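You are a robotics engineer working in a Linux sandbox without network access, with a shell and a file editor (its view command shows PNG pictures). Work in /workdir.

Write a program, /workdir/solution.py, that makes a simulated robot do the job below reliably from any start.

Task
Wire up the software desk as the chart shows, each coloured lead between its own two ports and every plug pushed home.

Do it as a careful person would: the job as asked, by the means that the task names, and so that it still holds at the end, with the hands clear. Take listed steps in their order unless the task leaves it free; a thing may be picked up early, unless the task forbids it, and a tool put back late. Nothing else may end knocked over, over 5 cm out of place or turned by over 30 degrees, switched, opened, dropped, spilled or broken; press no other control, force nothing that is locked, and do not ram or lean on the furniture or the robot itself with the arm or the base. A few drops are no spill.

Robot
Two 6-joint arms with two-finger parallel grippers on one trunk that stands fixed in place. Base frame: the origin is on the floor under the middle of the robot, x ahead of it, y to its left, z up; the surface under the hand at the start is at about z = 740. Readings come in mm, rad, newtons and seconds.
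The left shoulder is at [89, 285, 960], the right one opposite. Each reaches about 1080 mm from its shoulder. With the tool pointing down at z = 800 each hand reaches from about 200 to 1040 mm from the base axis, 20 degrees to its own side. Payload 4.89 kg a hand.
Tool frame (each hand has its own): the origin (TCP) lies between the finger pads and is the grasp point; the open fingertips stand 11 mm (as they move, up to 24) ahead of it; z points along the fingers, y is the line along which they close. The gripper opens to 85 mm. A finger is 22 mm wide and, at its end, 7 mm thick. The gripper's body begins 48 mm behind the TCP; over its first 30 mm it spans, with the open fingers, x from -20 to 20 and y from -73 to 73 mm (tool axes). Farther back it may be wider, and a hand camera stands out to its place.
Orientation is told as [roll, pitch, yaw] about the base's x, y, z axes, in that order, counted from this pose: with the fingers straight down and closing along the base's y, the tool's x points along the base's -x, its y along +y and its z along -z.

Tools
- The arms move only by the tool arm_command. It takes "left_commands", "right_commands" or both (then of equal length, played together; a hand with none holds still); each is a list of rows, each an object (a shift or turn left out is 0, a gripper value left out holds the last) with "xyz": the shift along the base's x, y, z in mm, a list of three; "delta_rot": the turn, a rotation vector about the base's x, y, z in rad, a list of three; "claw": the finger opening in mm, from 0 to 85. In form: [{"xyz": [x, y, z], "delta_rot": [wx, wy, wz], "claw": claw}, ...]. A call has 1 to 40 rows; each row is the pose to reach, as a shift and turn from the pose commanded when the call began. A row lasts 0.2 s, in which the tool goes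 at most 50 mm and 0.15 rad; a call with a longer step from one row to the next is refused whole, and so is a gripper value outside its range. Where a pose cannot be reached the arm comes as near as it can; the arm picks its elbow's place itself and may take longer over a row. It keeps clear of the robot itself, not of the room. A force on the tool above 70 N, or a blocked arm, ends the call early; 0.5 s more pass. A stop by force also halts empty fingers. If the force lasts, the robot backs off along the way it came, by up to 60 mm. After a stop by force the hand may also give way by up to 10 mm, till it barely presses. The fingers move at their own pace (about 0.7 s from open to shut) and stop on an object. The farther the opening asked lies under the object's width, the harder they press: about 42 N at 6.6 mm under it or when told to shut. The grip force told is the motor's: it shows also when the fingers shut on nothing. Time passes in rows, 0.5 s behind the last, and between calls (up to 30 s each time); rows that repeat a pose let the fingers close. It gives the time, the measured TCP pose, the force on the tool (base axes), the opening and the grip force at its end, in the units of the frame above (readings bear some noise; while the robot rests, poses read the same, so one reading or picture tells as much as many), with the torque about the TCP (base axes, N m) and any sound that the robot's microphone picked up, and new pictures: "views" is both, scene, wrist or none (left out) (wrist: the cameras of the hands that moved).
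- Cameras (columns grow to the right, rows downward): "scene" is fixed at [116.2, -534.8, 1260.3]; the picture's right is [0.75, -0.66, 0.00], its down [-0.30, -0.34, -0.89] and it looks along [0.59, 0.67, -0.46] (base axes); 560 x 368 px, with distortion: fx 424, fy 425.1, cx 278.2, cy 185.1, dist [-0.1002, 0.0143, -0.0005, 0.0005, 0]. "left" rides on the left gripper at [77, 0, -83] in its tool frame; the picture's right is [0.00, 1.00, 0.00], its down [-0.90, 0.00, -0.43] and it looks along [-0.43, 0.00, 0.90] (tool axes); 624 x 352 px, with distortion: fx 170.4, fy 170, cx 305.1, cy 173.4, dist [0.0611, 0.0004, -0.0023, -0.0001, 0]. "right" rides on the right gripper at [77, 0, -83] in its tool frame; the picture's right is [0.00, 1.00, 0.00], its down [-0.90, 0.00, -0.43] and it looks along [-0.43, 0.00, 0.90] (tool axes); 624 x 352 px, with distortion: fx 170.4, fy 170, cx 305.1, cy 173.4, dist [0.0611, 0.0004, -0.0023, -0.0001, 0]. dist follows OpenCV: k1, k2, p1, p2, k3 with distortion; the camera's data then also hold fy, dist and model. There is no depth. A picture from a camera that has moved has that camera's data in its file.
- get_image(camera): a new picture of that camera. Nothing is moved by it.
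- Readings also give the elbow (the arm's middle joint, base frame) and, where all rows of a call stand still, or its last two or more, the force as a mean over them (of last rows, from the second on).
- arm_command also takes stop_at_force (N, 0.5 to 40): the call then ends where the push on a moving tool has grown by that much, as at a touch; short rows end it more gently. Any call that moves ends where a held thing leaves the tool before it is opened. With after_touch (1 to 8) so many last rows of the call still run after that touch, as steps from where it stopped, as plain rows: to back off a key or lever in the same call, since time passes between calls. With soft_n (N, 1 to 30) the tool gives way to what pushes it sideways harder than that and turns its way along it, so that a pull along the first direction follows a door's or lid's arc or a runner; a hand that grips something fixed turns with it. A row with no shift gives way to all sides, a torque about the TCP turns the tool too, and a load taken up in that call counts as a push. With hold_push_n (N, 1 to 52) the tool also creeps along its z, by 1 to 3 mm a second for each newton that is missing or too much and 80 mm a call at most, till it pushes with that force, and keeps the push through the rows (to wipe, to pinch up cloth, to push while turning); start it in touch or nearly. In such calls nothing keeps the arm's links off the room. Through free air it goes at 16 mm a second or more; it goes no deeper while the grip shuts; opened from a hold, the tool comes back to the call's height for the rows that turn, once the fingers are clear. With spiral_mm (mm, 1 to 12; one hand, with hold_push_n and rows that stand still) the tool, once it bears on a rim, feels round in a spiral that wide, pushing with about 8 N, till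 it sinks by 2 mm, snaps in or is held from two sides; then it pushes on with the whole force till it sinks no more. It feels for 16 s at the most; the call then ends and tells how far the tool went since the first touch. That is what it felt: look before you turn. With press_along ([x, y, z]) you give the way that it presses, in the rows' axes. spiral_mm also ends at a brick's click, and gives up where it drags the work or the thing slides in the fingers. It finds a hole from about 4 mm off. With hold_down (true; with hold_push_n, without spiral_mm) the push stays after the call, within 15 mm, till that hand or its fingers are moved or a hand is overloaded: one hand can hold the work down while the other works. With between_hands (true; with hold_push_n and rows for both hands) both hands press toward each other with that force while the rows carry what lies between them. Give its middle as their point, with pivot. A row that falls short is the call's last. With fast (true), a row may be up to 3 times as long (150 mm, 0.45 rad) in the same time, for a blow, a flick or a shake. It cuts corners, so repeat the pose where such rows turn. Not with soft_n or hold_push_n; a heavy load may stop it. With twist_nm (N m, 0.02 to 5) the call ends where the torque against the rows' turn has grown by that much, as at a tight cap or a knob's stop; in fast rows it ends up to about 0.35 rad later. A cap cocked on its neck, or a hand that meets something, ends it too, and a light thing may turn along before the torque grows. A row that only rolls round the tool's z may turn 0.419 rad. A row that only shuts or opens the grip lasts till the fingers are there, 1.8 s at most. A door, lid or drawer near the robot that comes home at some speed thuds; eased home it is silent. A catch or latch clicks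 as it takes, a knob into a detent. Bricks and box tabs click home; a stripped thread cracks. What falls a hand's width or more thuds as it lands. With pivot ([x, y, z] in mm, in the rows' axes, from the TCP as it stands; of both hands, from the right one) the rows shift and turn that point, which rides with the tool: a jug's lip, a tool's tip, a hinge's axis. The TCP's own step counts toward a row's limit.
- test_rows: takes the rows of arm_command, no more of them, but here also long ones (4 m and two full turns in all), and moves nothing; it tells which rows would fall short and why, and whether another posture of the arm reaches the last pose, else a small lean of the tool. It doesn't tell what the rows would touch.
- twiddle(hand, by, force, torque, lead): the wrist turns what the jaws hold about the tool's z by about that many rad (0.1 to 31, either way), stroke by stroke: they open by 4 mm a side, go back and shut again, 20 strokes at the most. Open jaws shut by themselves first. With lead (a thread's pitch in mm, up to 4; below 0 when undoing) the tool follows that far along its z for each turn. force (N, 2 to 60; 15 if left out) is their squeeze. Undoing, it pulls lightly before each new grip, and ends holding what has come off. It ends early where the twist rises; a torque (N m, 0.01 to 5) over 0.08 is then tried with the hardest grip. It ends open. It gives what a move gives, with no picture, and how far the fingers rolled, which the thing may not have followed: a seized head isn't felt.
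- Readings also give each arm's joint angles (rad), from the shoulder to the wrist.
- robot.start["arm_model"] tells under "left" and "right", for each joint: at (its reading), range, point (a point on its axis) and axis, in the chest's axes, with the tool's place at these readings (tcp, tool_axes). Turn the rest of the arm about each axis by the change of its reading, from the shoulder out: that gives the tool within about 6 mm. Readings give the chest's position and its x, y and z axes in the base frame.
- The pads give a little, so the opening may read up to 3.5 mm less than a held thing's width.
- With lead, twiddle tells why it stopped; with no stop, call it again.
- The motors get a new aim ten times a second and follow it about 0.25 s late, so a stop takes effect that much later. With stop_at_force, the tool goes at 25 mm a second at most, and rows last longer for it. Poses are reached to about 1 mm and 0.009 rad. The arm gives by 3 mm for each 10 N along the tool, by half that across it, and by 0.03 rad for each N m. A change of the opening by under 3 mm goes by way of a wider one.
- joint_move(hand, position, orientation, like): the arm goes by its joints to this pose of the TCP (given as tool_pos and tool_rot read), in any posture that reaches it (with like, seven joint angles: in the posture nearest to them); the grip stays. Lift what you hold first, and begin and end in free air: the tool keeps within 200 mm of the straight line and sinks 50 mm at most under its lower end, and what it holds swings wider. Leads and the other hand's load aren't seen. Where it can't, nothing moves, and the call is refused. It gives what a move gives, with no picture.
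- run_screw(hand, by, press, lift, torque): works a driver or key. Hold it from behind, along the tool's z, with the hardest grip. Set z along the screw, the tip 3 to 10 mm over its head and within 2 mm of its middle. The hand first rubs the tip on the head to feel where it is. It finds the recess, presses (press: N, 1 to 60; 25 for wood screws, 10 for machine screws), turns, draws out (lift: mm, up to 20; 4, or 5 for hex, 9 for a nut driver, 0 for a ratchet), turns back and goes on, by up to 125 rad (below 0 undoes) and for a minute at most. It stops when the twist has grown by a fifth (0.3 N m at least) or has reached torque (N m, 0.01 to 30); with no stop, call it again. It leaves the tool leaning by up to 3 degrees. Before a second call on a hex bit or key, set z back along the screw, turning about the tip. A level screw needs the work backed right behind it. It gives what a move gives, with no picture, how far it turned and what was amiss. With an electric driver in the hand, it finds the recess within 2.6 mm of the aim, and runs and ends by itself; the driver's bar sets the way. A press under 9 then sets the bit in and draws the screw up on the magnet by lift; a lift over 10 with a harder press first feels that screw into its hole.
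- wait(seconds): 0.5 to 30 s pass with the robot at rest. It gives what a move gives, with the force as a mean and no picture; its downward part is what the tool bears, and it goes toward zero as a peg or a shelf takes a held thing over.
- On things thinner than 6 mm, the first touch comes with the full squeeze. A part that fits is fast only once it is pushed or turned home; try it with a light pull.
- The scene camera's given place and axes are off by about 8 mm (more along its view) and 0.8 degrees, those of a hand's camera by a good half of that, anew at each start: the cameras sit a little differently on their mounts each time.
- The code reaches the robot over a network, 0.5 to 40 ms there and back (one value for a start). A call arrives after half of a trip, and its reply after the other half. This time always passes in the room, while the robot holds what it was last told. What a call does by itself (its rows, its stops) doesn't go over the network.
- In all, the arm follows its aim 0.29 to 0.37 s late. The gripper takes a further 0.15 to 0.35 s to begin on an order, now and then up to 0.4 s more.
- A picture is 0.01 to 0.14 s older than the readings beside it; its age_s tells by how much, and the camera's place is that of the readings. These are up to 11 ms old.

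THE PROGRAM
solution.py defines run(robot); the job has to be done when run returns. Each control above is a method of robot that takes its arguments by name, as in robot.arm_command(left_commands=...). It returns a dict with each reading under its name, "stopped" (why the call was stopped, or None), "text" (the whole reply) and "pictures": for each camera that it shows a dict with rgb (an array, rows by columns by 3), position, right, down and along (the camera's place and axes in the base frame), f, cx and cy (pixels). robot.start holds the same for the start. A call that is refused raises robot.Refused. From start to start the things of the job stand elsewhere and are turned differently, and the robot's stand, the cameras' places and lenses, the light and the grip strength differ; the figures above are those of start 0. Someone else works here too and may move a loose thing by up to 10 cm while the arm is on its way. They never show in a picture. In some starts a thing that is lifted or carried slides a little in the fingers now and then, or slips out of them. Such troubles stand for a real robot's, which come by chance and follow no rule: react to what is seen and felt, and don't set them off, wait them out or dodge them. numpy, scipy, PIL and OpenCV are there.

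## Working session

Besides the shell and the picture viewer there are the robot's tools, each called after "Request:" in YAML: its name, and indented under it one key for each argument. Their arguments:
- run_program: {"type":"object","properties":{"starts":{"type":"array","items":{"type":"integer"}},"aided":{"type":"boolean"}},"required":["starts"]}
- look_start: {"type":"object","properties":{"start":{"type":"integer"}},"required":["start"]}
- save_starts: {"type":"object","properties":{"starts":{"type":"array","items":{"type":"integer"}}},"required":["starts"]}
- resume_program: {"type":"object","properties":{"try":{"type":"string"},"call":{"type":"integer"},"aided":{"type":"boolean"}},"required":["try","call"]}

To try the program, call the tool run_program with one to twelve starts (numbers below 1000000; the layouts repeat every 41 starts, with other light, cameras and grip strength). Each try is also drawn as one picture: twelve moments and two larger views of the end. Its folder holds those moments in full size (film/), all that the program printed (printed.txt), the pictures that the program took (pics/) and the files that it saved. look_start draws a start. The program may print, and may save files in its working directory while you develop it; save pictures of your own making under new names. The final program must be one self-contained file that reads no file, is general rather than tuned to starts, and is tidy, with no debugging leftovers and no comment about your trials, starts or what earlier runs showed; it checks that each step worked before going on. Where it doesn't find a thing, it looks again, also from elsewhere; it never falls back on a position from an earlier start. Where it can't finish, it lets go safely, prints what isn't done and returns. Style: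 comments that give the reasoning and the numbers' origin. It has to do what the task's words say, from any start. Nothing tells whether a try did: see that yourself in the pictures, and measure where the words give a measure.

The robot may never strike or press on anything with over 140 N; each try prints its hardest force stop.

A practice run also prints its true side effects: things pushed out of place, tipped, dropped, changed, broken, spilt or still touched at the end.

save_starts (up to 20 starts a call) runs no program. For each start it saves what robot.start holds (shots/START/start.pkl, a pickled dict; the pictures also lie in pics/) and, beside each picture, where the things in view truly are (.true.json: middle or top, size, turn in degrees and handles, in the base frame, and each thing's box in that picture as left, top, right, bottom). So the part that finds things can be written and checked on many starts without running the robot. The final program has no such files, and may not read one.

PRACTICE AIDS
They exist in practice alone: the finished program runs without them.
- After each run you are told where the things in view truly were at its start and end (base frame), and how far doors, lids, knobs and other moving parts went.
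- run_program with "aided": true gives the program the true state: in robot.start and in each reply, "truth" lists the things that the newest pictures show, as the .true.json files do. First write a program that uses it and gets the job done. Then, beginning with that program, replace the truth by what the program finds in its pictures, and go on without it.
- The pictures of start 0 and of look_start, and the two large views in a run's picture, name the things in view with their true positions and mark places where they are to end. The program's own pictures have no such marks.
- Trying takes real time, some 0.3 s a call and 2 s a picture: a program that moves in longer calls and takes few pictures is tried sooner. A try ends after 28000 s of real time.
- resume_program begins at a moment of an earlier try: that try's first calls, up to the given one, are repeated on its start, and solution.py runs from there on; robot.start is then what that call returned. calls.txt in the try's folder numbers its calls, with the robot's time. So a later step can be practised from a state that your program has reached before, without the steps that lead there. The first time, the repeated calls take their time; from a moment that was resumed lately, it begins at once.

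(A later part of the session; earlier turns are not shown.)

```bash
cd /workdir && ls runs | tail -20 && python endviews.py 039_start238 039_start279 039_start320; OMP_NUM_THREADS=1 python endfit.py 039_start238 039_start279 039_start320; cat endviews.py
```

```text
030_start115
030_start71
030_start72
030_start74
031_start115
031_start71
031_start72
031_start74
032_start115
032_start156
032_start197
032_start74
033_start115
034_start115
035_start115
036_start115
037_start74
039_start238
039_start279
039_start320
039_start238 9: fit 0.79 [-0.3  1.3  0.5] yaw 1.5 dip 2.6 | 11: fit 0.80 [1.1 0.1 0.1] yaw -2.0 dip 0.6
039_start279 9: fit 0.81 [-0.6  0.8  0.3] yaw 1.2 dip 1.0 | 11: fit 0.81 [0.6 0.6 0.2] yaw -0.9 dip 0.6
039_start320 9: fit 0.79 [-0.5  0.9  0.8] yaw 1.1 dip 1.6 | 11: fit 0.81 [ 0.9 -0.   0.3] yaw -2.2 dip 1.6
import sys, glob, json, os, numpy as np, cv2
from PIL import Image, ImageDraw
runs = sys.argv[1:]
tiles = []
for run in runs:
    fs = sorted(glob.glob(f'runs/{run}/pics/*_right.png'), key=lambda f: int(os.path.basename(f).split('_')[0]))
    row = []
    for f, box in ((fs[-2], (260, 148, 410, 198)), (fs[-4], (170, 190, 320, 240))):
        im = Image.open(f).convert('RGB').crop(box).resize((750, 250), Image.LANCZOS)
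        row.append(np.array(im))
    im = Image.fromarray(row[0]); ImageDraw.Draw(im).text((3, 3), run, fill=(255, 0, 0))
    tiles.append(np.array(im))
if len(tiles) % 2: tiles.append(tiles[0] * 0)
Image.fromarray(np.vstack([np.hstack(tiles[i:i + 2]) for i in range(0, len(tiles), 2)])).save('v/a.png')
```

```bash
cd /workdir && cat src/4_plan.py
```

```text
# ---------------------------------------------------------------------------------------------------
# Choosing a grasp and an order. Costs share one scale: 1 is a nuisance, 10 a good chance of trouble.
# ---------------------------------------------------------------------------------------------------
IMPOSSIBLE = 100.0
FINGER = 7.0  # the thickness of a fingertip
PINCH_OPENING = CABLE + 7  # to come down astride a cable
LOW_GAP, HIGH_GAP = 0.5, CABLE + 0.4  # under the fingertips: just off the desk, or just over a cable on it
TOW_GAP = 7.0  # a towed cable passes over those on the desk, and falls gently from there
PARTING = 18.0  # the opening at which two plugs have rolled out from under the fingertips
WRIST = np.radians(150)  # the last joint turns by 175 degrees, and the arm's own swing takes up to 25 of them
ARM_BASE = {"left": np.array([60.0, 420.0]), "right": np.array([60.0, -420.0])}  # from the arm model


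def beyond_gripper(points, pose, opening):
    """How far each point lies outside a box model of the gripper and its camera, and its tool x and y.

    The widths are those of the robot's description, filled in from pictures of the fingers. The
    model only widens away from the fingertips, so it also holds for the way in along the fingers.
    """
    x, y, z = ((points - pose[0]) @ pose[1]).T
    half_y = np.interp(z, [-68, -27, -10, 13, 14, FINGERTIP], [65, *(opening / 2 + np.array([32, 16, 13, 8, FINGER]))])
    half_x = np.interp(z, [-80, -78, -16, -14, 13, 14], [38, 20, 20, 13.5, 13.5, PAD])
    half_x = np.where((x > 0) & (z < -60), 97, half_x)
    return np.max([abs(x) - half_x, abs(y) - half_y, z - FINGERTIP], axis=0), x, y


def overreach(side, place, tilt):
    """How far a place lies beyond easy reach. The arm is straight at 923 mm, and 4 mm later per degree of lean."""
    return np.linalg.norm(place[:2] - ARM_BASE[side]) - 900 - 4 * np.degrees(tilt)


def fingers_at(panel, spot, yaw, tilt, gap):
    """The tool pose whose pads are centred on spot, with their lower corner at gap above the desk."""
    axes = attitude(yaw, tilt)
    z = panel.desk_z + gap + FINGERTIP * np.cos(tilt) + PAD * np.sin(tilt)
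    return spot - axes[:, 2] * (z - spot[2]) / np.cos(tilt), axes


def top_of(panel, plug):
    return plug.middle[2] + plug.height / 2 - panel.desk_z


class Grasp:
    """A way to take a plug from above.

    back is the way from the body's front to the pads' middle. The fingers lean by tilt, and do so
    again at the port, more by the plug's dip, so that it is level there. They may come down turned by
    swivel against the plug, which they then turn into line as they shut. With a sweep they first come
    down shut, shifted by that much, and move in just over the plug, pushing a cable off it.
    """

    def __init__(self, back, tilt, gap, swivel, opening):
        self.back, self.tilt, self.gap, self.swivel, self.opening = back, tilt, gap, swivel, opening
        self.sweep, self.cost = None, IMPOSSIBLE

    def spot(self, plug):
        return plug.point(plug.length / 2 - self.back)

    def pose(self, panel, plug):
        return fingers_at(panel, self.spot(plug), plug.yaw + self.swivel, self.tilt, self.gap)

    def skimming_pose(self, panel, plug):
        highest = top_of(panel, plug) + plug.length / 2 * abs(np.sin(plug.dip))
        return fingers_at(panel, self.spot(plug), plug.yaw + self.swivel, 0.0, highest + 1)

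    def home_pose(self, panel, plug, port, held_at):
        """The tool pose at which the plug is home in the port, if it was grasped with the TCP at held_at."""
        along, _, up = (held_at - self.spot(plug)) @ plug.moved(0, self.swivel).axes
        place = panel.port(port) + (along - self.back) * panel.inward + up * UP
        return place, attitude(panel.yaw, self.tilt + plug.dip)


class Obstacles:
    """What the gripper must keep clear of: devices and plugs for certain, cables if it can."""

    def __init__(self, panel, seated, loose, cables):
        self.panel, self.seated, self.loose, self.cables = panel, set(seated), loose, cables
        faces = [panel.point(*np.ix_(np.linspace(left, right, 25), [0], np.linspace(0, top, 14))).reshape(-1, 3)
                 for left, right, top, _ in DEVICES]
        self.crossing = lru_cache(maxsize=None)(self.crossing)
        self.fixed = np.concatenate(faces + [seated_plug(panel, port).edges(behind=SLEEVE) for port in seated])

    def solids_near(self, place, port):
        """All but the plug for this port. Other loose plugs count a little smaller, as a nudge does them no harm."""
        solids = np.concatenate([self.fixed] + [plug.edges(margin=-1.5) for other, plug in self.loose.items()
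                                                if other != port and plug.fit > LEAST_FIT])
        return solids[np.linalg.norm(solids[:, :2] - place[:2], axis=1) < 150]

    def other_leads(self, colour):
        return np.concatenate([points for name, points in self.cables.items() if name != colour])

    def crossing(self, colour, other):
        """Whether two leads cross. They are then often interlocked, and the first to be moved drags the other."""
        return bool(np.any(distance_to(self.cables[colour], self.cables[other]) < 5))

    def cables_near(self, plug):
        """The cables and other plugs' metal tips round a plug, without itself and the start of its own cable."""
        along, across, up = plug.local(self.cables[plug.colour])
        own = (abs(across) < plug.width / 2 + 5) & (along < plug.length / 2 + plug.tip + 5) & (up < plug.height / 2 + 6)
        tips = [other.point(other.length / 2 + np.arange(other.tip)) for other in self.loose.values()
                if other is not plug and other.fit > LEAST_FIT]
        points = np.concatenate([self.cables[plug.colour][~own], self.other_leads(plug.colour)] + tips)
        return points[np.linalg.norm(points - plug.middle, axis=1) < 75]

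    @staticmethod
    def solid_cost(solids, pose, opening):
        """Poses are reached to 1 mm or so, and 8 N from above knock a seated plug out."""
        gap = beyond_gripper(solids, pose, opening)[0].min(initial=np.inf)
        return IMPOSSIBLE if gap < 2 else 3 * np.exp((2 - gap) / 3)

    def cable_cost(self, cables, pose, opening, gap, top):
        """The cost of the cables in the way when the fingers come down on something of height top.

        A point stands for about 1 mm of cable. Between the fingers it would be taken along. Under their
        tips it keeps them 3.5 mm off the desk, which is the worse the flatter the thing is. Against
        their sides it is just bent away, which matters only close behind a seated plug.
        """
        outside, x, y = beyond_gripper(cables, pose, opening)
        _, out, height = self.panel.local(cables)
        reached = 0.1 + 0.9 * ramp(height, gap - 1, gap + 2) if gap > CABLE else 1.0
        between = reached * ramp(abs(y) - opening / 2, 2, -1) * ramp(abs(x), PAD + 4, PAD)
        under = reached * ramp(abs(y) - opening / 2, FINGER + 2, FINGER - 1) * ramp(abs(x), PAD + 2, PAD - 1)
        brushed = ramp(outside, 3, 0) * (0.06 + 0.4 * ramp(out, 70, 50) * (height > 10))
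        landing = np.interp(top, [CABLE, 6.5, 10], [12, 8, 3]) * (1 - np.exp(-under.sum() / 5))
        return 0.7 * between.sum() + landing + brushed.sum()


def direct_grasp(obstacles, cables, port, side):
    """Of about a thousand ways to come straight down on a plug, the safest both there and at its port."""
    panel, plug = obstacles.panel, obstacles.loose[port]
    solids, port_solids = (obstacles.solids_near(place, port) for place in (plug.middle, panel.port(port)))
    top = top_of(panel, plug)
    best = Grasp(16.5, 0.0, LOW_GAP, 0.0, plug.width + 10)
    # One that points at the robot is taken with the hand the other way round, only to be turned.
    backward = abs(plug.yaw) > WRIST
    tilts = np.radians([0] if backward else [0, 5, 10, 15, 21])
    # Held above the cables, the fingers need a tall, square plug and no swivel, or they ride over it as they shut.
    gaps = (LOW_GAP, HIGH_GAP) if plug.height > HIGH_GAP + 3 and plug.width != plug.height else (LOW_GAP,)
    # At 16.5 mm the pads stay 5.5 mm short of the face when the plug is home.
    for gap, back, tilt in product(gaps, np.arange(16.5, plug.length + 1, 3.0), tilts):
        # The length over which the pads' leaning lower edge overlaps the body's side by 2 mm.
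        overlapping = (top - 2 - gap) / max(np.tan(tilt), 1e-3)
        contact = min(back + PAD, plug.length) - max(back - PAD, back + PAD - overlapping)
        grasp = Grasp(back, tilt, gap, 0.0, plug.width)
        place = grasp.pose(panel, plug)[0]
        home = grasp.home_pose(panel, plug, port, place)
        cost = (0.25 * (2 * PAD - contact) + (2 + 4 * ramp(plug.height, 10, 8)) * (gap > LOW_GAP)
                + obstacles.solid_cost(port_solids, home, plug.width) * (not plug.on_edge and not backward)
                + 0.4 * max(0, overreach(side, place, tilt), overreach(side, home[0], tilt))
                + 0.3 * max(0, np.degrees(tilt + plug.dip) - 25))
        if contact < 9 or cost >= best.cost:
            continue
        for swivel, play in product(np.radians([0, 10, -10, 20, -20] if gap == LOW_GAP else [0]), (10, 14, 6)):
            opening = KINDS[plug.kind][0] + play + 2 * PAD * np.tan(abs(swivel))
            grasp = Grasp(back, tilt, gap, swivel + np.pi * backward, opening)
            grasp.cost = cost + 0.2 * abs(np.degrees(swivel)) + {10: 0, 14: 0.3, 6: 1.5}[play]
            if grasp.cost < best.cost:
                pose = grasp.pose(panel, plug)
                grasp.cost += obstacles.solid_cost(solids, pose, opening)
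                grasp.cost += obstacles.cable_cost(cables, pose, opening, gap, top)
                best = min(best, grasp, key=lambda g: g.cost)
    return best


def sweeping_grasp(obstacles, cables, port, side):
    """A grasp that first pushes aside the cable that lies over the plug, or None if there is no such."""
    panel, plug = obstacles.panel, obstacles.loose[port]
    top = top_of(panel, plug)
    along, across, _ = plug.local(cables)
    height = panel.local(cables)[2]
    near = (abs(along + 4) < plug.length / 2 + 8) & (abs(across) < plug.width / 2 + 10)
    covering = cables[near & (height > top - 1), :2]
    if len(covering) < 4:
        return None
    # Where that cable slopes down beside the plug it is drawn along as well.
    swept = near & (height > CABLE + 1)
    grasp = direct_grasp(obstacles, cables[~swept], port, side)
    course = np.linalg.svd(covering - covering.mean(0))[2][0]
    place, axes = grasp.skimming_pose(panel, plug)
    solids, high = obstacles.solids_near(place, port), cables[height > top - 2]
    entries = []
    for way, turn in product((12, 17, 22, 28, 35, 43), np.radians(np.arange(0, 360, 22.5))):
        outward = heading(plug.yaw + turn)
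        glancing = abs(outward[:2] @ course)
        if glancing < 0.75:
            poses = [(place + part * way * outward, axes) for part in (1, 0.5, 0)]
            landing = np.sum(ramp(beyond_gripper(high, poses[0], 0)[0], 4, 1))
            # Pushed toward the rear the cable is best out of the way: it then can't hang on the tip.
            cost = (0.08 * way + 4 * glancing - np.cos(turn) + landing
                    + max(obstacles.solid_cost(solids, pose, 0) for pose in poses))
            entries.append((cost, way * outward))
    cost, grasp.sweep = min(entries, key=lambda entry: entry[0])
    grasp.cost += 5 + cost
    return grasp


def best_grasp(obstacles, port, side):
    cables = obstacles.cables_near(obstacles.loose[port])
    direct = direct_grasp(obstacles, cables, port, side)
    sweeping = sweeping_grasp(obstacles, cables, port, side) if direct.cost > 6 else None
    return sweeping if sweeping and sweeping.cost < direct.cost else direct


def way_from_under(obstacles, plug, grasp):
    """How far a grasped plug must be drawn back before it can rise without taking anything along on its front."""
    pushed_forward = grasp.sweep is not None and grasp.sweep @ plug.ahead < -3
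    cleared = grasp.sweep is not None and not pushed_forward
    along, across, up = plug.local(np.concatenate([obstacles.fixed] + [obstacles.cables_near(plug)] * (not cleared)))
    pads, end = plug.length / 2 - grasp.back + PAD, plug.length / 2 + plug.tip
    over = (abs(across) < plug.width / 2 + 2) & (up > 2) & (along > pads - 2 * PAD * pushed_forward) & (along < end + 2)
    return end + 5 - max(pads, along[over].min()) if over.sum() > 2 else 0.0


def expected_cable(panel, ends):
    """The course of a lead between two (u, out): two legs of 152 mm that meet in a bend of 22 mm radius."""
    left, right = sorted(ends)
    middle, half = (left[0] + right[0]) / 2, (right[0] - left[0]) / 2
    bend = (left[1] + right[1]) / 2 + np.sqrt(max(152 ** 2 - (half - 22) ** 2, 0))
    corners = np.array([left, (middle - 22, bend), (middle, bend + 25), (middle + 22, bend), right])
    u, out = (np.interp(np.linspace(0, 4, 100), range(5), values) for values in corners.T)
    return panel.point(u, out, 15)


def closing_in(obstacles, end, plug):
    """How far the plug for the port end moves sideways toward this plug when it is seated."""
    start, u = (obstacles.panel.local(each.middle)[0] for each in (obstacles.loose[end], plug))
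    return (PORT_U[end] - start) * np.sign(u - start)


def under_ports(u, out, ports):
    """How surely (0 to 1) plugs in these ports keep the gripper from a plug at this place.

    A seated plug stands out by 42 mm with its sleeve, at a height where the gripper is 2 x 27 mm wide.
    """
    return ramp(abs(u - PORT_U[list(ports)]).min(initial=np.inf), 42, 30) * ramp(out, 68, 48)


def burial(obstacles, end, plug):
    """How surely seating the plug for the port end leaves this one under a seated plug.

    Leads are stiff: the other end comes along toward the devices by up to half the way, unless the
    two are drawn apart, and the plugs of a crossed lead by about a quarter.
    """
    u, out, _ = obstacles.panel.local(plug.middle)
    drawn_in = max(obstacles.panel.local(obstacles.loose[end].middle)[1] - 16, 0)
    if COLOUR_AT[end] == plug.colour:
        share = 0.1 + 0.45 * ramp(closing_in(obstacles, end, plug), -130, 0)
    else:
        share = 0.25 * obstacles.crossing(COLOUR_AT[end], plug.colour)
    return under_ports(u, out - share * drawn_in, obstacles.seated | {end} if share else {end})


def hindrance(obstacles, colour, newly_seated, plug):
    """What the lead of this colour is expected to cost a loose plug, once newly_seated of its ends are in."""
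    panel, loose = obstacles.panel, obstacles.loose
    out = panel.local(plug.middle)[1]
    cost = sum(14 * burial(obstacles, end, plug) for end in newly_seated)  # it has to be moved away first
    if colour == plug.colour:
        for end in newly_seated:
            # One end moved toward the other shoves it along; moved away, it only swings it.
            toward = closing_in(obstacles, end, plug)
            cost += 10 * ramp(toward, -20, 40) + 2 * ramp(out, 70, 40) * ramp(-toward, 0, 100)
        return cost
    plugged = [end for end in CHART[colour] if end in newly_seated or end in obstacles.seated]
    if newly_seated:
        ends = [(PORT_U[end], 40.0) if end in plugged or end not in loose
                else panel.local(loose[end].point(-25))[:2] for end in CHART[colour]]
        points, doubt = expected_cable(panel, ends), 4 + 0.08 * out  # friction leaves the bend 20 mm off or so
    else:
        points, doubt = obstacles.cables[colour], 0.0
    miss = distance_to(plug.point([-8, 0, 8]), points).min() - plug.width / 2
    spread = np.hypot(6, doubt)
    cost += (14 if plugged else 4) * (6 / spread) ** 0.7 * np.exp(-0.5 * (max(miss, 0) / spread) ** 2)
    # A lead that is taken from under another hooks round it, and its other end is thrown about.
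    own = obstacles.cables[plug.colour]
    near = own[np.linalg.norm(own - plug.middle, axis=1) < 140]
    cost += 4 * bool(plugged) * ramp(distance_to(near, points).min(initial=np.inf), 20, 5)
    if obstacles.crossing(colour, plug.colour):  # dragged along, two loose plugs are often pushed together
        travel = sum(np.linalg.norm(panel.port(end) - loose[end].middle) for end in newly_seated)
        cost += travel * (0.03 if all(end in loose for end in CHART[plug.colour]) else 0.01)
    return cost


def next_port(obstacles, costs_now):
    """The port to begin with in the order that lets the leads hinder each other least."""
    loose, hinders = frozenset(obstacles.loose), lru_cache(maxsize=None)(partial(hindrance, obstacles))

    def beginning_with(port, waiting):
        done, plug = loose - waiting, obstacles.loose[port]
        cost = sum(hinders(colour, done.intersection(CHART[colour]), plug) for colour in CHART)
        return cost + cheapest(waiting - {port})

    @lru_cache(maxsize=None)
    def cheapest(waiting):
        return min((beginning_with(port, waiting) for port in waiting), default=0.0)

    return min(costs_now, key=lambda port: costs_now[port] + beginning_with(port, loose))


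def crowding(obstacles, port, plug):
    """The cost of leaving the plug for port at this place. It wants 25 mm of bare desk round it, off the ports."""
    u, out, _ = obstacles.panel.local(plug.middle)
    if not (DESK_U[0] + 10 < u < DESK_U[1] - 10 and out < DESK_OUT - 30):
        return IMPOSSIBLE
    others = np.concatenate([obstacles.other_leads(plug.colour), obstacles.solids_near(plug.middle, port)])
    room = distance_to(plug.point([-10, 0, 15]), others).min()
    places = plug.middle, obstacles.panel.port(port)
    too_far = min(max(overreach(side, place, 0) for place in places) for side in SIDES)
    return (10 * ramp(room - plug.width / 2, 25, 3) + 30 * ramp(out, 85, 45) + 10 * ramp(out, 200, DESK_OUT - 30)
            + 10 * ramp(too_far, 30, 150) + 10 * ramp(abs(plug.yaw), WRIST - 0.5, WRIST))


def free_place(obstacles, port, plug, next_in=None):
    """A place close by where a held plug can be laid down in the open, also once the port next_in has its plug."""
    turn = 0.0
    if abs(plug.yaw) > WRIST:  # a quarter turn, the way that straightens its cable
        trail = follow_cable(plug, obstacles.cables[plug.colour], 200)
        turn = np.copysign(np.pi / 2, trail[-1][1] - plug.yaw)
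    other, = set(CHART[plug.colour]) - {port}
    other_end = obstacles.loose[other].middle if other in obstacles.loose else obstacles.panel.port(other)

    def cost(place):
        apart = (place.middle - other_end) @ obstacles.panel.along * np.sign(port - other)  # below 0: a crossed lead
        later = 0.0 if next_in is None else hindrance(obstacles, COLOUR_AT[next_in], {next_in}, place)
        return (crowding(obstacles, port, place) + later + 20 * ramp(apart, 45, 0)
                + 0.06 * np.linalg.norm(place.middle - plug.middle))

    ways = product((0, 25, 50, 75, 100), np.radians(np.arange(0, 360, 30)))
    return min((plug.moved(way * heading(yaw), turn) for way, yaw in ways), key=cost)


def folded(yaw):
    """Of a heading and its opposite, the one toward the devices. It keeps the hand's camera away from them."""
    return (yaw + np.pi / 2) % np.pi - np.pi / 2


def pinches(obstacles, port, side, tried):
    """The places to pinch the cable of a loose plug, best first, as (cost, spot, heading, way to the plug)."""
    panel, plug = obstacles.panel, obstacles.loose[port]
    own, others = obstacles.cables[plug.colour], obstacles.other_leads(plug.colour)
    found, length, last = [], 0.0, plug.middle
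    for spot, yaw in follow_cable(plug, own, 135):  # farther along, the rest of the lead leaves no room to tow
        length, last = length + np.linalg.norm(spot - last), spot
        pose = fingers_at(panel, spot, folded(yaw), 0.0, LOW_GAP)
        strand = (abs((own - spot) @ heading(yaw + np.pi / 2)) < 5.5) & (own[:, 2] < spot[2] + 10)
        cables = np.concatenate([own[~strand], others])
        cost = (obstacles.solid_cost(obstacles.solids_near(spot, port), pose, PINCH_OPENING)
                + obstacles.cable_cost(cables, pose, PINCH_OPENING, LOW_GAP, CABLE)
                + 0.4 * max(0, overreach(side, spot, 0)) + 0.02 * length
                + sum(8 * ramp(np.linalg.norm(spot - place), 25, 10) for place in tried))
        if length > plug.length / 2 + SLEEVE + PAD:
            found.append((cost, spot, yaw, length))
    return sorted(found, key=lambda pinch: pinch[0])


def best_tow(obstacles, port, side, tried):
    """Where to pinch the cable of an awkward plug, and where to draw it so that the plug comes into the open.

    Returns the cost and the tool poses of both. The plug trails after the fingers on its length of cable.
    """
    panel, plug = obstacles.panel, obstacles.loose[port]
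    others = obstacles.other_leads(plug.colour)
    anchors = [panel.port(end) for end in CHART[plug.colour] if end in obstacles.seated]
    best = IMPOSSIBLE, None, None
    for pinch_cost, spot, yaw, length in pinches(obstacles, port, side, tried)[:8]:
        for way, turn in product((35, 55, 80, 105), np.radians(np.arange(-112.5, 113, 22.5))):
            goal = spot - way * heading(yaw + turn)
            towed_yaw = np.arctan2(*(plug.middle - goal)[1::-1])
            reach = min(np.linalg.norm(plug.middle - spot), np.linalg.norm(plug.middle - goal))
            towed = Plug(plug.colour, plug.kind, goal + reach * heading(towed_yaw), towed_yaw)
            taut = any(length + np.linalg.norm(goal - anchor) > LEAD - 50 for anchor in anchors)
            u, out, _ = panel.local(goal)
            on_desk = DESK_U[0] < u < DESK_U[1] and out < DESK_OUT - 50
            if taut or not on_desk or np.linalg.norm(towed.middle - plug.middle) < 20:
                continue
            # Ploughing through a lead that arches over the desk draws it tight against the fingers.
            ploughed = (distance_to(others, np.linspace(spot, goal, 8)[2:]) < PAD) & (panel.local(others)[2] > TOW_GAP)
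            cost = (pinch_cost + 0.02 * way + 0.6 * crowding(obstacles, port, towed)
                    + 0.4 * max(0, overreach(side, goal, 0)) + min(8, 0.1 * ploughed.sum()))
            if not anchors:  # the rest of the lead is pushed ahead, and shall not go over the desk's edge
                cost += 2 + 6 * ramp(out, 170, DESK_OUT - 50)
            if cost < best[0]:
                goal_yaw = np.clip(folded(yaw) + folded(towed_yaw - yaw), -WRIST, WRIST)
                pose = fingers_at(panel, goal, goal_yaw, 0.0, TOW_GAP)
                cost += obstacles.solid_cost(obstacles.solids_near(goal, port), pose, 2 * PINCH_OPENING)
                pinch = fingers_at(panel, spot, folded(yaw), 0.0, LOW_GAP)
                best = min(best, (cost, pinch, pose), key=lambda tow: tow[0])
    return best


def best_parting(obstacles, port, tried):
    """Where to set the shut fingertips to part a plug from another that lies along it: the cost and the pose."""
    panel, plug = obstacles.panel, obstacles.loose[port]
    best = IMPOSSIBLE, None
    for other, behind in product(obstacles.loose.values(), (0, 6, 12)):
        along, across, _ = plug.local(other.middle)
        crack = abs(across) - (plug.width + other.width) / 2
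        if other is plug or other.fit < LEAST_FIT or abs(along) > plug.length or crack > FINGER + 3:
            continue
        spot = plug.point(along / 2 - behind, np.sign(across) * (plug.width + crack) / 2)
        pose = fingers_at(panel, spot, folded(plug.yaw + folded(other.yaw - plug.yaw) / 2), 0.0, LOW_GAP)
        cost = (0.1 * behind + obstacles.solid_cost(obstacles.fixed, pose, PARTING)
                + obstacles.cable_cost(obstacles.other_leads(plug.colour), pose, 0, plug.height, plug.height)
                + sum(3 * (np.linalg.norm(spot - place) < 15) for place in tried))
        best = min(best, (cost, pose), key=lambda parting: parting[0])
    return best
```

View /workdir/v/a.png

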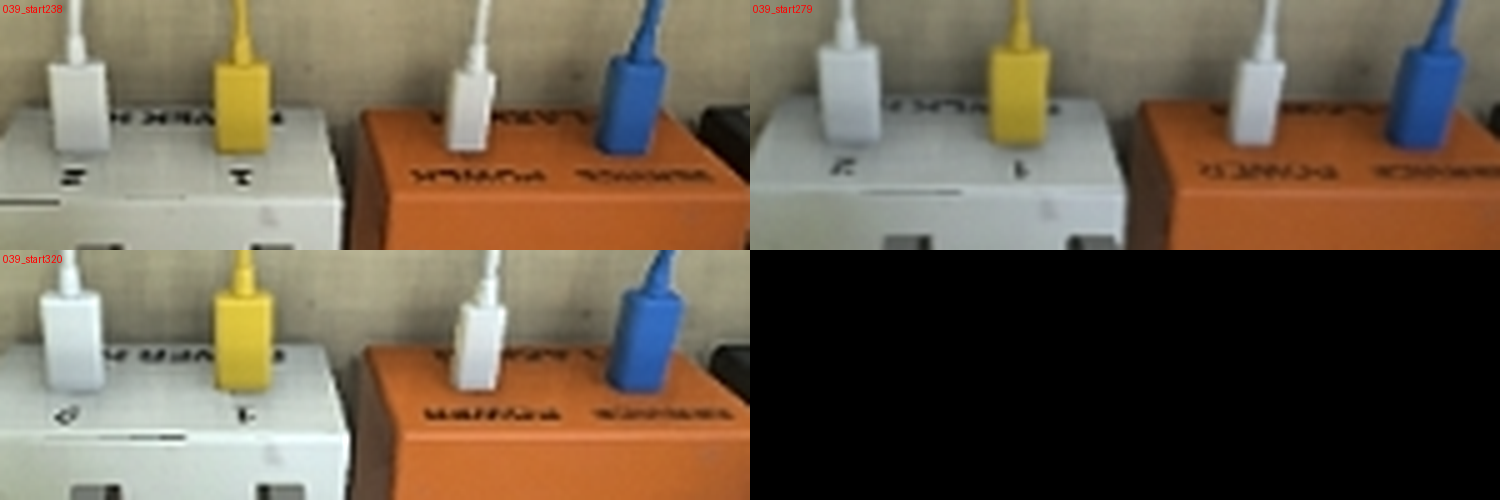

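View /workdir/runs/039_start238/film.png

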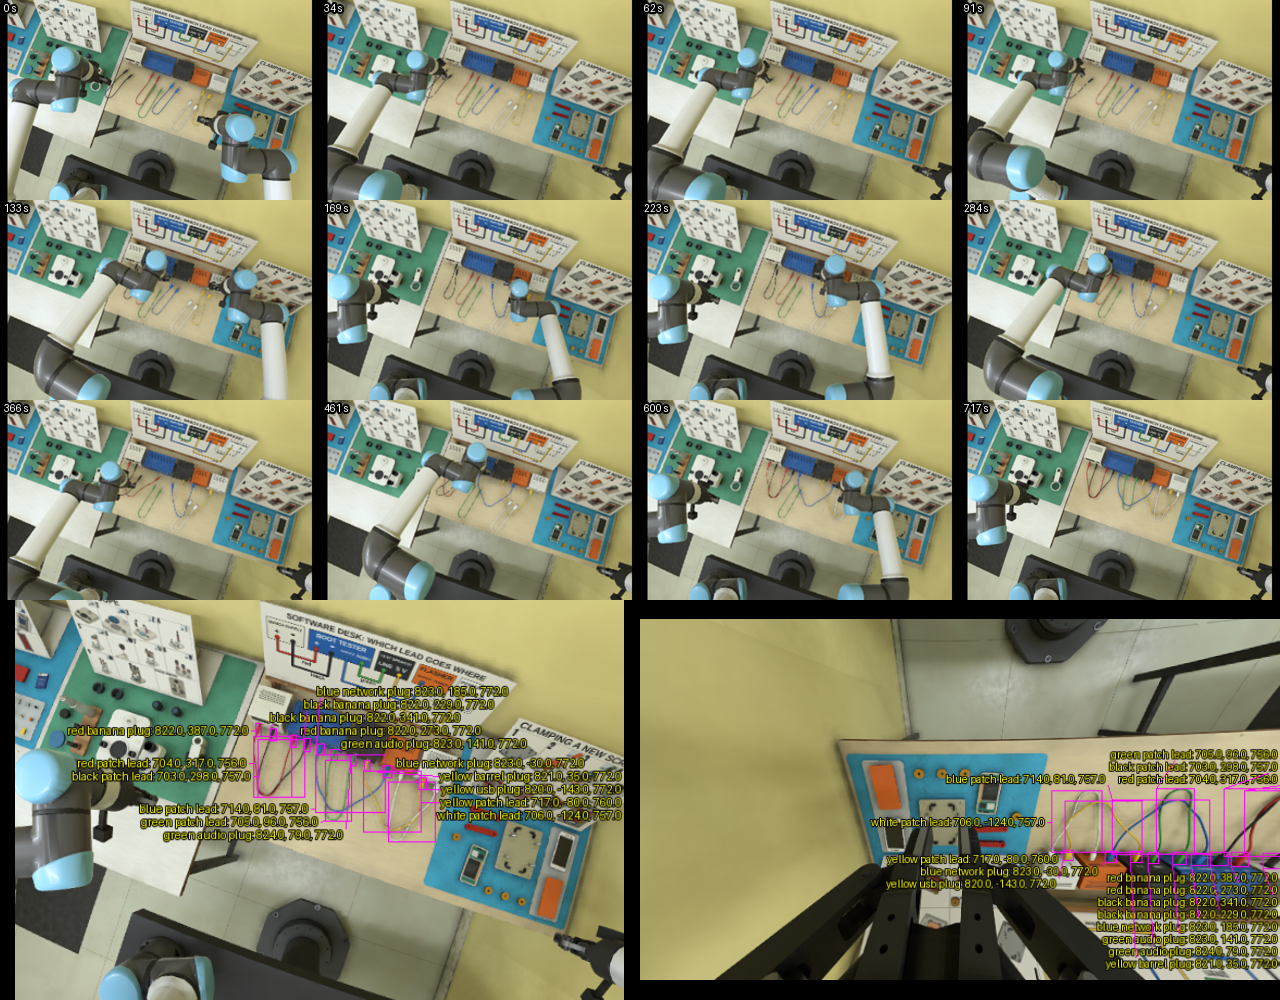

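```bash
cd /workdir && ls runs | grep -E '^02[7-9]|^03' | tr '\n' ' '; echo; ls -la runs/027_start33; head -20 runs/027_start33/printed.txt; wc -l runs/027_start33/calls.txt; sed -n 1,5p runs/027_start33/calls.txt | cut -c1-250; head -40 e33head.py; for d in runs/028* runs/029*; do echo $d; ls $d; done
```

```text
027_start30 027_start31 027_start32 027_start33 027_start34 027_start35 027_start36 027_start37 027_start38 027_start39 027_start40 028_start33 029_start115 029_start156 029_start197 029_start74 030_start115 030_start71 030_start72 030_start74 031_start115 031_start71 031_start72 031_start74 032_start115 032_start156 032_start197 032_start74 033_start115 034_start115 035_start115 036_start115 037_start74 039_start238 039_start279 039_start320 
total 1868
drwxr-xr-x   2 agent agent    4096 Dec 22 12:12 .
drwxr-xr-x 164 agent agent    4096 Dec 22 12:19 ..
-rw-r--r--   1 agent agent   26254 Jan  1  1970 calls.txt
-rw-r--r--   1 agent agent 1774382 Jan  1  1970 film.png
-rw-r--r--   1 agent agent     146 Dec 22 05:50 printed.txt
-rw-r--r--   1 agent agent   92210 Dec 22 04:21 solution.py
The red plug for tester +: it slipped from the fingers.
The white plug for flasher POWER: it did not snap home.
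Not done: white to flasher POWER.
1063 runs/027_start33/calls.txt
1 2.5 s arm_command
2 11.3 s arm_command
3 13.2 s arm_command
4 16.1 s arm_command
5 18.4 s arm_command

def setup(robot):
    j=Job(robot); j.panel=Panel(*[830.0930771186418, 387.4775519095878, 739.901653930571, -0.0014287296333520708]); j.mounts={"left":np.array([1.277009701661211, 0.5075895777788562, 6.487182323254564, -0.002474574922499627, -0.00573357661276448, 0.0012938769704791647]),"right":np.array([-1.1213917501494726, 7.478676019197536, -1.1431019434647984, -0.0052904776707178875, -0.008101664690682344, -0.003138236207371947])}
    j.placed=set(COLOUR_AT)-{9}; j.latched=set(j.placed)
    return j
def tell(j,tag):
    ob=j.survey(); p=ob.loose.get(9)
    print('X',tag,sorted(set(COLOUR_AT)-j.placed),p and ('EDGE' if p.on_edge else 'flat',np.round(j.panel.local(p.middle),1),round(np.degrees(p.yaw)),round(np.degrees(p.dip)),round(p.fit,2)))
    return ob
runs/028_start33
calls.txt
dev.txt
film.png
log.pkl
printed.txt
solution.py
runs/029_start115
calls.txt
dev.txt
film.png
log.pkl
printed.txt
solution.py
runs/029_start156
calls.txt
dev.txt
film.png
log.pkl
printed.txt
solution.py
runs/029_start197
calls.txt
dev.txt
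film.png
log.pkl
printed.txt
solution.py
runs/029_start74
calls.txt
dev.txt
film.png
log.pkl
printed.txt
solution.py
```

```bash
cd /workdir && cat src/1_facts.py src/5_robot.py; cat calls.py
```

```text
"""Wire up the software desk: six coloured leads, each between the two ports that the chart gives it.

The hand cameras first find the row of devices and, from its twelve ports, the errors of their own
mounts. Then the work goes in rounds: look at the desk from six places, choose a plug that is free to
grasp and won't bury another, carry it to its port and push it in until it snaps. A plug that can't be
grasped is freed first: a cable is swept off it, a neighbour is parted from it, or it is towed out by its
own cable; only as a last resort is a plug above it pulled out again. Every round starts from new
pictures, so a lead that was moved, dropped or pulled out is simply found again.

Lengths are in mm, angles in rad, forces in N. Places on the desk are told as (u, out, height):
to the right of the first port, in front of the devices' faces, and above the desk top.
"""
import re
from functools import lru_cache, partial
from itertools import permutations, product

import cv2
import numpy as np
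from scipy import ndimage
from scipy.optimize import least_squares
from scipy.sparse.csgraph import connected_components
from scipy.spatial.distance import cdist
from scipy.spatial.transform import Rotation

# ---------------------------------------------------------------------------------------------------
# The equipment. Sizes and colours are measured in hand-camera pictures; where it stands is found anew.
# ---------------------------------------------------------------------------------------------------
DESK_Z = 740.0  # as the robot's description gives it; a first guess that the calibration refines
DESK_U = (-52.0, 622.0)  # the bare wood; beyond it lie the mats of the neighbouring desks
GROOVE_U = (-68.0, -55.0)  # the dark gap to the desk on the left
DESK_OUT = 320.0  # the desk's near edge
PORT_HEIGHT = 32.0
IVORY, BLUE, SLATE, ORANGE = (205, 203, 190), (45, 90, 160), (52, 54, 56), (215, 100, 35)
RED, BLACK, WOOD = (200, 50, 45), (35, 35, 35), (200, 185, 145)

# Left edge, right edge, height and colour of supply, tester, speaker, flasher and hub. Their faces are flush.
DEVICES = [(-30, 76, 95, IVORY), (92, 268, 65, BLUE), (284, 376, 105, SLATE),
           (392, 488, 61, ORANGE), (504, 604, 61, IVORY)]

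# Name, u, colour of the face, hole (diameter, or width and height) and colour of the disc round it.
PORTS = [("supply +", 0, IVORY, (5,), RED),
         ("supply -", 46, IVORY, (5,), BLACK),
         ("tester +", 114, BLUE, (5,), RED),
         ("tester -", 158, BLUE, (5,), BLACK),
         ("tester SERVICE", 202, BLUE, (13, 9.5), None),
         ("tester AUDIO", 246, BLUE, (4.4,), None),
         ("speaker LINE", 308, SLATE, (4.4,), None),
         ("speaker 5V", 352, SLATE, (6.5,), None),
         ("flasher SERVICE", 417, ORANGE, (13, 9.5), None),
         ("flasher POWER", 463, ORANGE, (9.3, 3.5), None),
         ("hub 1", 530, IVORY, (13, 5.5), None),
         ("hub 2", 578, IVORY, (13, 5.5), None)]
PORT_U = np.array([port[1] for port in PORTS], float)

# The chart behind the devices: for each lead its two ports, left one first, and the plug that each takes.
CHART = {"red": {0: "banana", 2: "banana"},
         "black": {1: "banana", 3: "banana"},
         "blue": {4: "network", 8: "network"},
         "green": {5: "audio", 6: "audio"},
         "yellow": {7: "barrel", 10: "usb-a"},
         "white": {9: "usb-c", 11: "usb-a"}}
COLOUR_AT = {port: colour for colour, ends in CHART.items() for port in ends}

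# Width, height and length of a plug's coloured body, and the length of the metal tip ahead of it.
KINDS = {"banana": (10, 10, 32, 17), "audio": (9, 9, 27, 14), "network": (14, 11, 28, 13),
         "barrel": (10, 10, 28, 10), "usb-a": (16, 8, 28, 9), "usb-c": (12, 6.5, 24, 7)}
SLEEVE = 10.0  # the stiff, tapered sleeve behind every body
CABLE = 4.0  # thickness of the cables
LEAD = 430.0  # length of a lead between the middles of its plugs

# From the robot's description.
SIDES = ("left", "right")
UP = np.array([0.0, 0.0, 1.0])
FINGERS_DOWN = np.diag([-1.0, 1.0, -1.0])  # the tool's axes at roll = pitch = yaw = 0
CAMERA_AT = np.array([77.0, 0.0, -83.0])  # in the tool's axes
FINGERTIP = 24.0  # how far nearly shut fingers reach beyond the TCP
PAD = 11.0  # half a finger's width


def attitude(yaw, tilt):
    """The tool's axes with the fingers closing across the heading yaw and leaning forward by tilt."""
    return Rotation.from_euler("xyz", [0, -tilt, yaw]).as_matrix() @ FINGERS_DOWN


def heading(yaw):
    return np.array([np.cos(yaw), np.sin(yaw), 0.0])


def ramp(value, zero_at, one_at):
    """A soft threshold: 0 at zero_at and beyond, 1 at one_at and beyond."""
    return np.clip((value - zero_at) / (one_at - zero_at), 0, 1)


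def distance_to(points, others):
    """How far each point is from the nearest of the others, seen from above."""
    return cdist(points[:, :2], others[:, :2]).min(1, initial=np.inf)


def tool_pose(reply, side):
    axes = Rotation.from_euler("xyz", reply[side + "_tool_rot"]).as_matrix() @ FINGERS_DOWN
    return np.array(reply[side + "_tool_pos"], float), axes


# ---------------------------------------------------------------------------------------------------
# Moving the hands. A pose is a pair: the TCP's place and the tool's axes.
# ---------------------------------------------------------------------------------------------------
GENTLE = 5.0  # ends a guarded move: ten times the force's noise, and less than pulls a plug out
PUSH = 20.0  # a plug takes about 10 N to go home


def turn_between(start, end):
    return Rotation.from_matrix(end @ start.T).as_rotvec()


def turned(axes, turn):
    return Rotation.from_rotvec(turn).as_matrix() @ axes


def shifted(pose, shift):
    return pose[0] + shift, pose[1]


def swung(pose, pivot, turn):
    return pivot + turned(pose[0] - pivot, turn), turned(pose[1], turn)


def withdrawn(pose, way):
    """The pose drawn back along the fingers."""
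    return shifted(pose, -way * pose[1][:, 2])


class Hand:
    """One hand's readings and its aim: the pose last commanded, from which a call's rows count."""

    def __init__(self, side, reply):
        self.side = side
        self.read(reply)
        self.aim = self.pose

    def read(self, reply):
        self.pose = tool_pose(reply, self.side)
        self.place, self.width = self.pose[0], reply[self.side + "_width"]
        self.force = np.array(reply[self.side + "_wrist_force"], float)

    def holds(self, plug):
        """Whether the shut fingers are still on the plug's body; its sleeve is 3 mm or more thinner."""
        return self.width > plug.width - 2

    def path(self, poses, step):
        """The way through the poses, cut into rows well inside the limits of 50 mm and 0.15 rad."""
        path = [self.aim]
        for goal, goal_axes in poses:
            place, axes = path[-1]
            turn = turn_between(axes, goal_axes)
            count = int(np.ceil(max(np.linalg.norm(goal - place) / step, np.linalg.norm(turn) / 0.12, 1)))
            path += [(place + k / count * (goal - place), turned(axes, k / count * turn)) for k in range(1, count + 1)]
        return path[1:]

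    def row(self, pose):
        return {"xyz": (pose[0] - self.aim[0]).tolist(), "delta_rot": turn_between(self.aim[1], pose[1]).tolist()}

    def aim_at(self, goal, trust):
        """Take goal as the aim, moved toward the measured pose by the share trust."""
        place, axes = goal
        self.aim = place + trust * (self.place - place), turned(axes, trust * turn_between(axes, self.pose[1]))


class Robot:
    """Moves by absolute poses, and keeps what the microphone picks up."""

    def __init__(self, robot):
        self.robot, self.reply, self.heard = robot, robot.start, []
        self.hands = {side: Hand(side, robot.start) for side in SIDES}

    def command(self, **arguments):
        self.reply = self.robot.arm_command(**arguments)
        for line in re.findall(r"heard:(.*)", self.reply["text"]):
            self.heard += re.findall(r"snap|pop", line)
        for hand in self.hands.values():
            hand.read(self.reply)

    def move(self, ways, claw=None, step=40.0, trust=0.4, **options):
        """Take each hand of ways ({hand: poses}) through its poses. True if all of them got there.

        claw is an opening for the first hand. The commanded pose is never told, so in free air the
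        aim is drawn toward the readings by the share trust, which keeps it from drifting.
        """
        paths = {hand: hand.path(poses, step) for hand, poses in ways.items()}
        count = max(map(len, paths.values())) + 1  # one row at rest, for the arm's lag
        for first in range(0, count, 40):
            parts = {hand: [path[min(k, len(path) - 1)] for k in range(first, min(first + 40, count))]
                     for hand, path in paths.items()}
            rows = {hand.side + "_commands": [hand.row(pose) for pose in part] for hand, part in parts.items()}
            if claw is not None:
                next(iter(rows.values()))[0]["claw"] = float(claw)
            self.command(**rows, **options)
            short = any(np.linalg.norm(hand.place - part[-1][0]) > 10 for hand, part in parts.items())
            failed = short or bool(self.reply["stopped"])
            for hand, part in parts.items():
                hand.aim_at(part[-1], 1.0 if failed else trust)
            if failed:
                return False
        return True

    def settle(self, hand, pose, free_along, within):
        """Correct the 1 or 2 mm that friction in the joints leaves, except along the way that comes next."""
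        for _ in range(3):
            error = pose[0] - hand.place
            if np.linalg.norm(error - (error @ free_along) * free_along) < within:
                break
            hand.aim = hand.place, hand.aim[1]
            self.move({hand: [pose]}, trust=0.0, stop_at_force=GENTLE)

    def grip(self, hand, opening):
        self.command(**{hand.side + "_commands": [{"claw": float(min(opening, 85))}, {}, {}]})

    def push(self, hand, direction, spiral):
        """Press along direction, feeling round for the hole. True if a plug was heard to snap home."""
        before = len(self.heard)
        self.command(**{hand.side + "_commands": [{}] * 3}, hold_push_n=PUSH, spiral_mm=spiral,
                     press_along=direction.tolist())
        hand.aim = hand.pose
        return self.heard[before:][-1:] == ["snap"]


exec(open('lib.py').read())
log,P,m,rounds=load(sys.argv[1]);side=sys.argv[2]
for n in eval(sys.argv[3]):
    r=log[n-1];a=r['args'];rows=a.get(side+'_commands',[])
    print(n,'t%d'%r['clock'],np.round(P.local(np.array(r[side+'_tool_pos'])),1),np.round(np.degrees(r[side+'_tool_rot'])),'w',r[side+'_width'],'g',r[side+'_grasp_force'],'F',r[side+'_wrist_force'],len(rows),'rows',{k:v for k,v in a.items() if 'commands' not in k},[x['claw'] for x in rows if 'claw' in x],(r['stopped'] or '')[:50], re.findall('heard:.*',r['text']))
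```

```bash
cd /workdir && cat runs/028_start33/printed.txt | head -20; head -3 runs/028_start33/calls.txt; tail -2 runs/028_start33/calls.txt; cat runs/028_start33/dev.txt | head -20 | cut -c1-250; cat e33.py | head -40; sed -n '235,330p' runs/027_start33/calls.txt | awk '{printf "%s:%s ", $1,$2}'
```

```text
X start [2, 9] ('flat', array([449.3, 140.9,  23.2]), 9, 0, 0.0)
X pick the fingers closed on 0.1 mm 0.1 False
X 50 [2, 9] ('flat', array([457. ,   7.7,   6.5]), 46, 0, np.float64(0.79))
X pick something was in the fingers' way 22.3 False
X -50 [2, 9] ('flat', array([456.5,   7.2,   6.3]), 46, 0, np.float64(0.79))
X pick something was in the fingers' way 22.4 False
X 50 [2, 9] ('flat', array([457.7,   7.8,   6.2]), 46, 0, np.float64(0.8))
X pick something was in the fingers' way 23.0 False
X -50 [2, 9] ('flat', array([457. ,   7.7,   6.6]), 46, 0, np.float64(0.8))
SUMMARY seated 10 tries {} tows 0 pops 0 clock 1200 real 171 cpu 36
1 2.5 s arm_command
2 11.3 s arm_command
3 13.2 s arm_command
324 1198.6 s arm_command
325 1200.5 s arm_command
#5 r0 t=1088 seated [0, 1, 3, 4, 5, 6, 7, 8, 10, 11] loose 2:0.95 9:0.00
X start [2, 9] ('flat', array([449.3, 140.9,  23.2]), 9, 0, 0.0)
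     #14 stopped in row 12 (right hand): the force on the tool changed by as much as was asked; the commanded pose now lies on the row's line, as far along as the tool got
     #16 stopped in row 3 (right hand): the force on the tool changed by as much as was asked; the commanded pose now lies on the row's line, as far along as the tool got
    take #17 True off [-0.9  0.5  1.7] w 0.1 F [-0.3, 0.0, 0.3]
X pick the fingers closed on 0.1 mm 0.1 False
#22 r1 t=1128 seated [0, 1, 3, 4, 5, 6, 7, 8, 10, 11] loose 2:0.88 9:0.79
X 50 [2, 9] ('flat', array([457. ,   7.7,   6.5]), 46, 0, np.float64(0.79))
     #25 stopped in row 3 (right hand): the force on the tool changed by as much as was asked; the commanded pose now lies on the row's line, as far along as the tool got
X pick something was in the fingers' way 22.3 False
#30 r2 t=1152 seated [0, 1, 3, 4, 5, 6, 7, 8, 10, 11] loose 2:0.88 9:0.79
X -50 [2, 9] ('flat', array([456.5,   7.2,   6.3]), 46, 0, np.float64(0.79))
     #33 stopped in row 3 (right hand): the force on the tool changed by as much as was asked; the commanded pose now lies on the row's line, as far along as the tool got
X pick something was in the fingers' way 22.4 False
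#38 r3 t=1176 seated [0, 1, 3, 4, 5, 6, 7, 8, 10, 11] loose 2:0.88 9:0.80
X 50 [2, 9] ('flat', array([457.7,   7.8,   6.2]), 46, 0, np.float64(0.8))
     #41 stopped in row 3 (right hand): the force on the tool changed by as much as was asked; the commanded pose now lies on the row's line, as far along as the tool got
X pick something was in the fingers' way 23.0 False
#46 r4 t=1200 seated [0, 1, 3, 4, 5, 6, 7, 8, 10, 11] loose 2:0.88 9:0.80
X -50 [2, 9] ('flat', array([457. ,   7.7,   6.6]), 46, 0, np.float64(0.8))

def setup(robot):
    j=Job(robot); j.panel=Panel(*[830.0930771186418, 387.4775519095878, 739.901653930571, -0.0014287296333520708]); j.mounts={"left":np.array([1.277009701661211, 0.5075895777788562, 6.487182323254564, -0.002474574922499627, -0.00573357661276448, 0.0012938769704791647]),"right":np.array([-1.1213917501494726, 7.478676019197536, -1.1431019434647984, -0.0052904776707178875, -0.008101664690682344, -0.003138236207371947])}
    j.placed=set(COLOUR_AT)-{9}; j.latched=set(j.placed)
    return j
def tell(j,tag):
    ob=j.survey(); p=ob.loose.get(9)
    print('X',tag,sorted(set(COLOUR_AT)-j.placed),p and ('EDGE' if p.on_edge else 'flat',np.round(j.panel.local(p.middle),1),round(np.degrees(p.yaw)),round(np.degrees(p.dip)),round(p.fit,2)))
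    return ob
def rolled(j,ob,deg,lift_extra=0):
    hand=j.hands[1]; port=9
    grasp=best_grasp(ob,port,'right')
    plug,trouble=j.pick(hand,port,ob.loose[port],grasp)
    print('X pick',trouble,hand.width,plug.on_edge)
    if not trouble:
        held=hand.pose
        j.carry(hand,[withdrawn(held,50)])
        place=free_place(ob,port,plug); roll=np.radians(abs(deg))
        turn = (place.yaw - plug.yaw) * UP
        lift = 1 + plug.height / 2 * (np.cos(roll) - 1) + (plug.width / 2 + 13 + FINGER) * np.sin(roll)
        arm, axes = turned(held[0] - plug.middle, turn), turned(held[1], turn)
        lean=np.radians(deg)*place.ahead
        pose=(place.middle + lift * UP + turned(arm, lean), turned(axes, lean))
        above = np.append(pose[0][:2], max(hand.place[2], pose[0][2] + 15))
        j.carry(hand, [(above, axes), (above, pose[1])], 2 * GENTLE)
        j.robot.move({hand: [pose]}, step=4, stop_at_force=GENTLE,views='both')
        print('X down',j.robot.reply['stopped'],j.robot.reply['right_ft_torque'],np.round(hand.place-pose[0],1))
        j.robot.grip(hand,hand.width+26)
        j.robot.command(right_commands=[{}],views='both')
        j.robot.grip(hand,hand.width)
    j.leave(hand)
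def _run(robot):
    j=setup(robot); ob=tell(j,'start')
    for deg in (50,-50,50,-50):
        if 9 not in ob.loose: break
        rolled(j,ob,deg); ob=tell(j,deg)
235:933.4 236:934.5 237:935.5 238:941.4 239:943.0 240:948.0 241:951.2 242:953.4 243:955.3 244:966.3 245:968.0 246:970.6 247:972.7 248:974.6 249:978.0 250:982.7 251:985.0 252:986.1 253:992.4 254:994.0 255:999.0 256:1002.2 257:1004.3 258:1006.2 259:1016.5 260:1018.4 261:1021.0 262:1023.1 263:1024.8 264:1030.1 265:1032.0 266:1037.8 267:1040.3 268:1042.4 269:1044.4 270:1053.5 271:1055.4 272:1058.2 273:1060.3 274:1061.9 275:1065.2 276:1068.7 277:1071.5 278:1073.2 279:1079.5 280:1082.0 281:1084.1 282:1086.0 283:1095.0 284:1096.8 285:1099.5 286:1100.6 287:1102.7 288:1104.5 289:1108.2 290:1112.1 291:1115.0 292:1116.8 293:1118.6 294:1119.7 295:1124.7 296:1127.2 297:1129.2 298:1131.2 299:1140.0 300:1141.9 301:1144.6 302:1146.6 303:1148.3 304:1151.9 305:1155.3 306:1158.3 307:1160.2 308:1166.5 309:1169.0 310:1171.1 311:1173.0 312:1182.1 313:1184.0 314:1186.7 315:1187.7 316:1189.8 317:1191.4 318:1194.8 319:1197.5 320:1200.6 321:1202.2 322:1208.6 323:1211.1 324:1213.3 325:1215.5 326:1222.9 327:1224.8 328:1227.5 329:1229.6 330:1231.2 
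```

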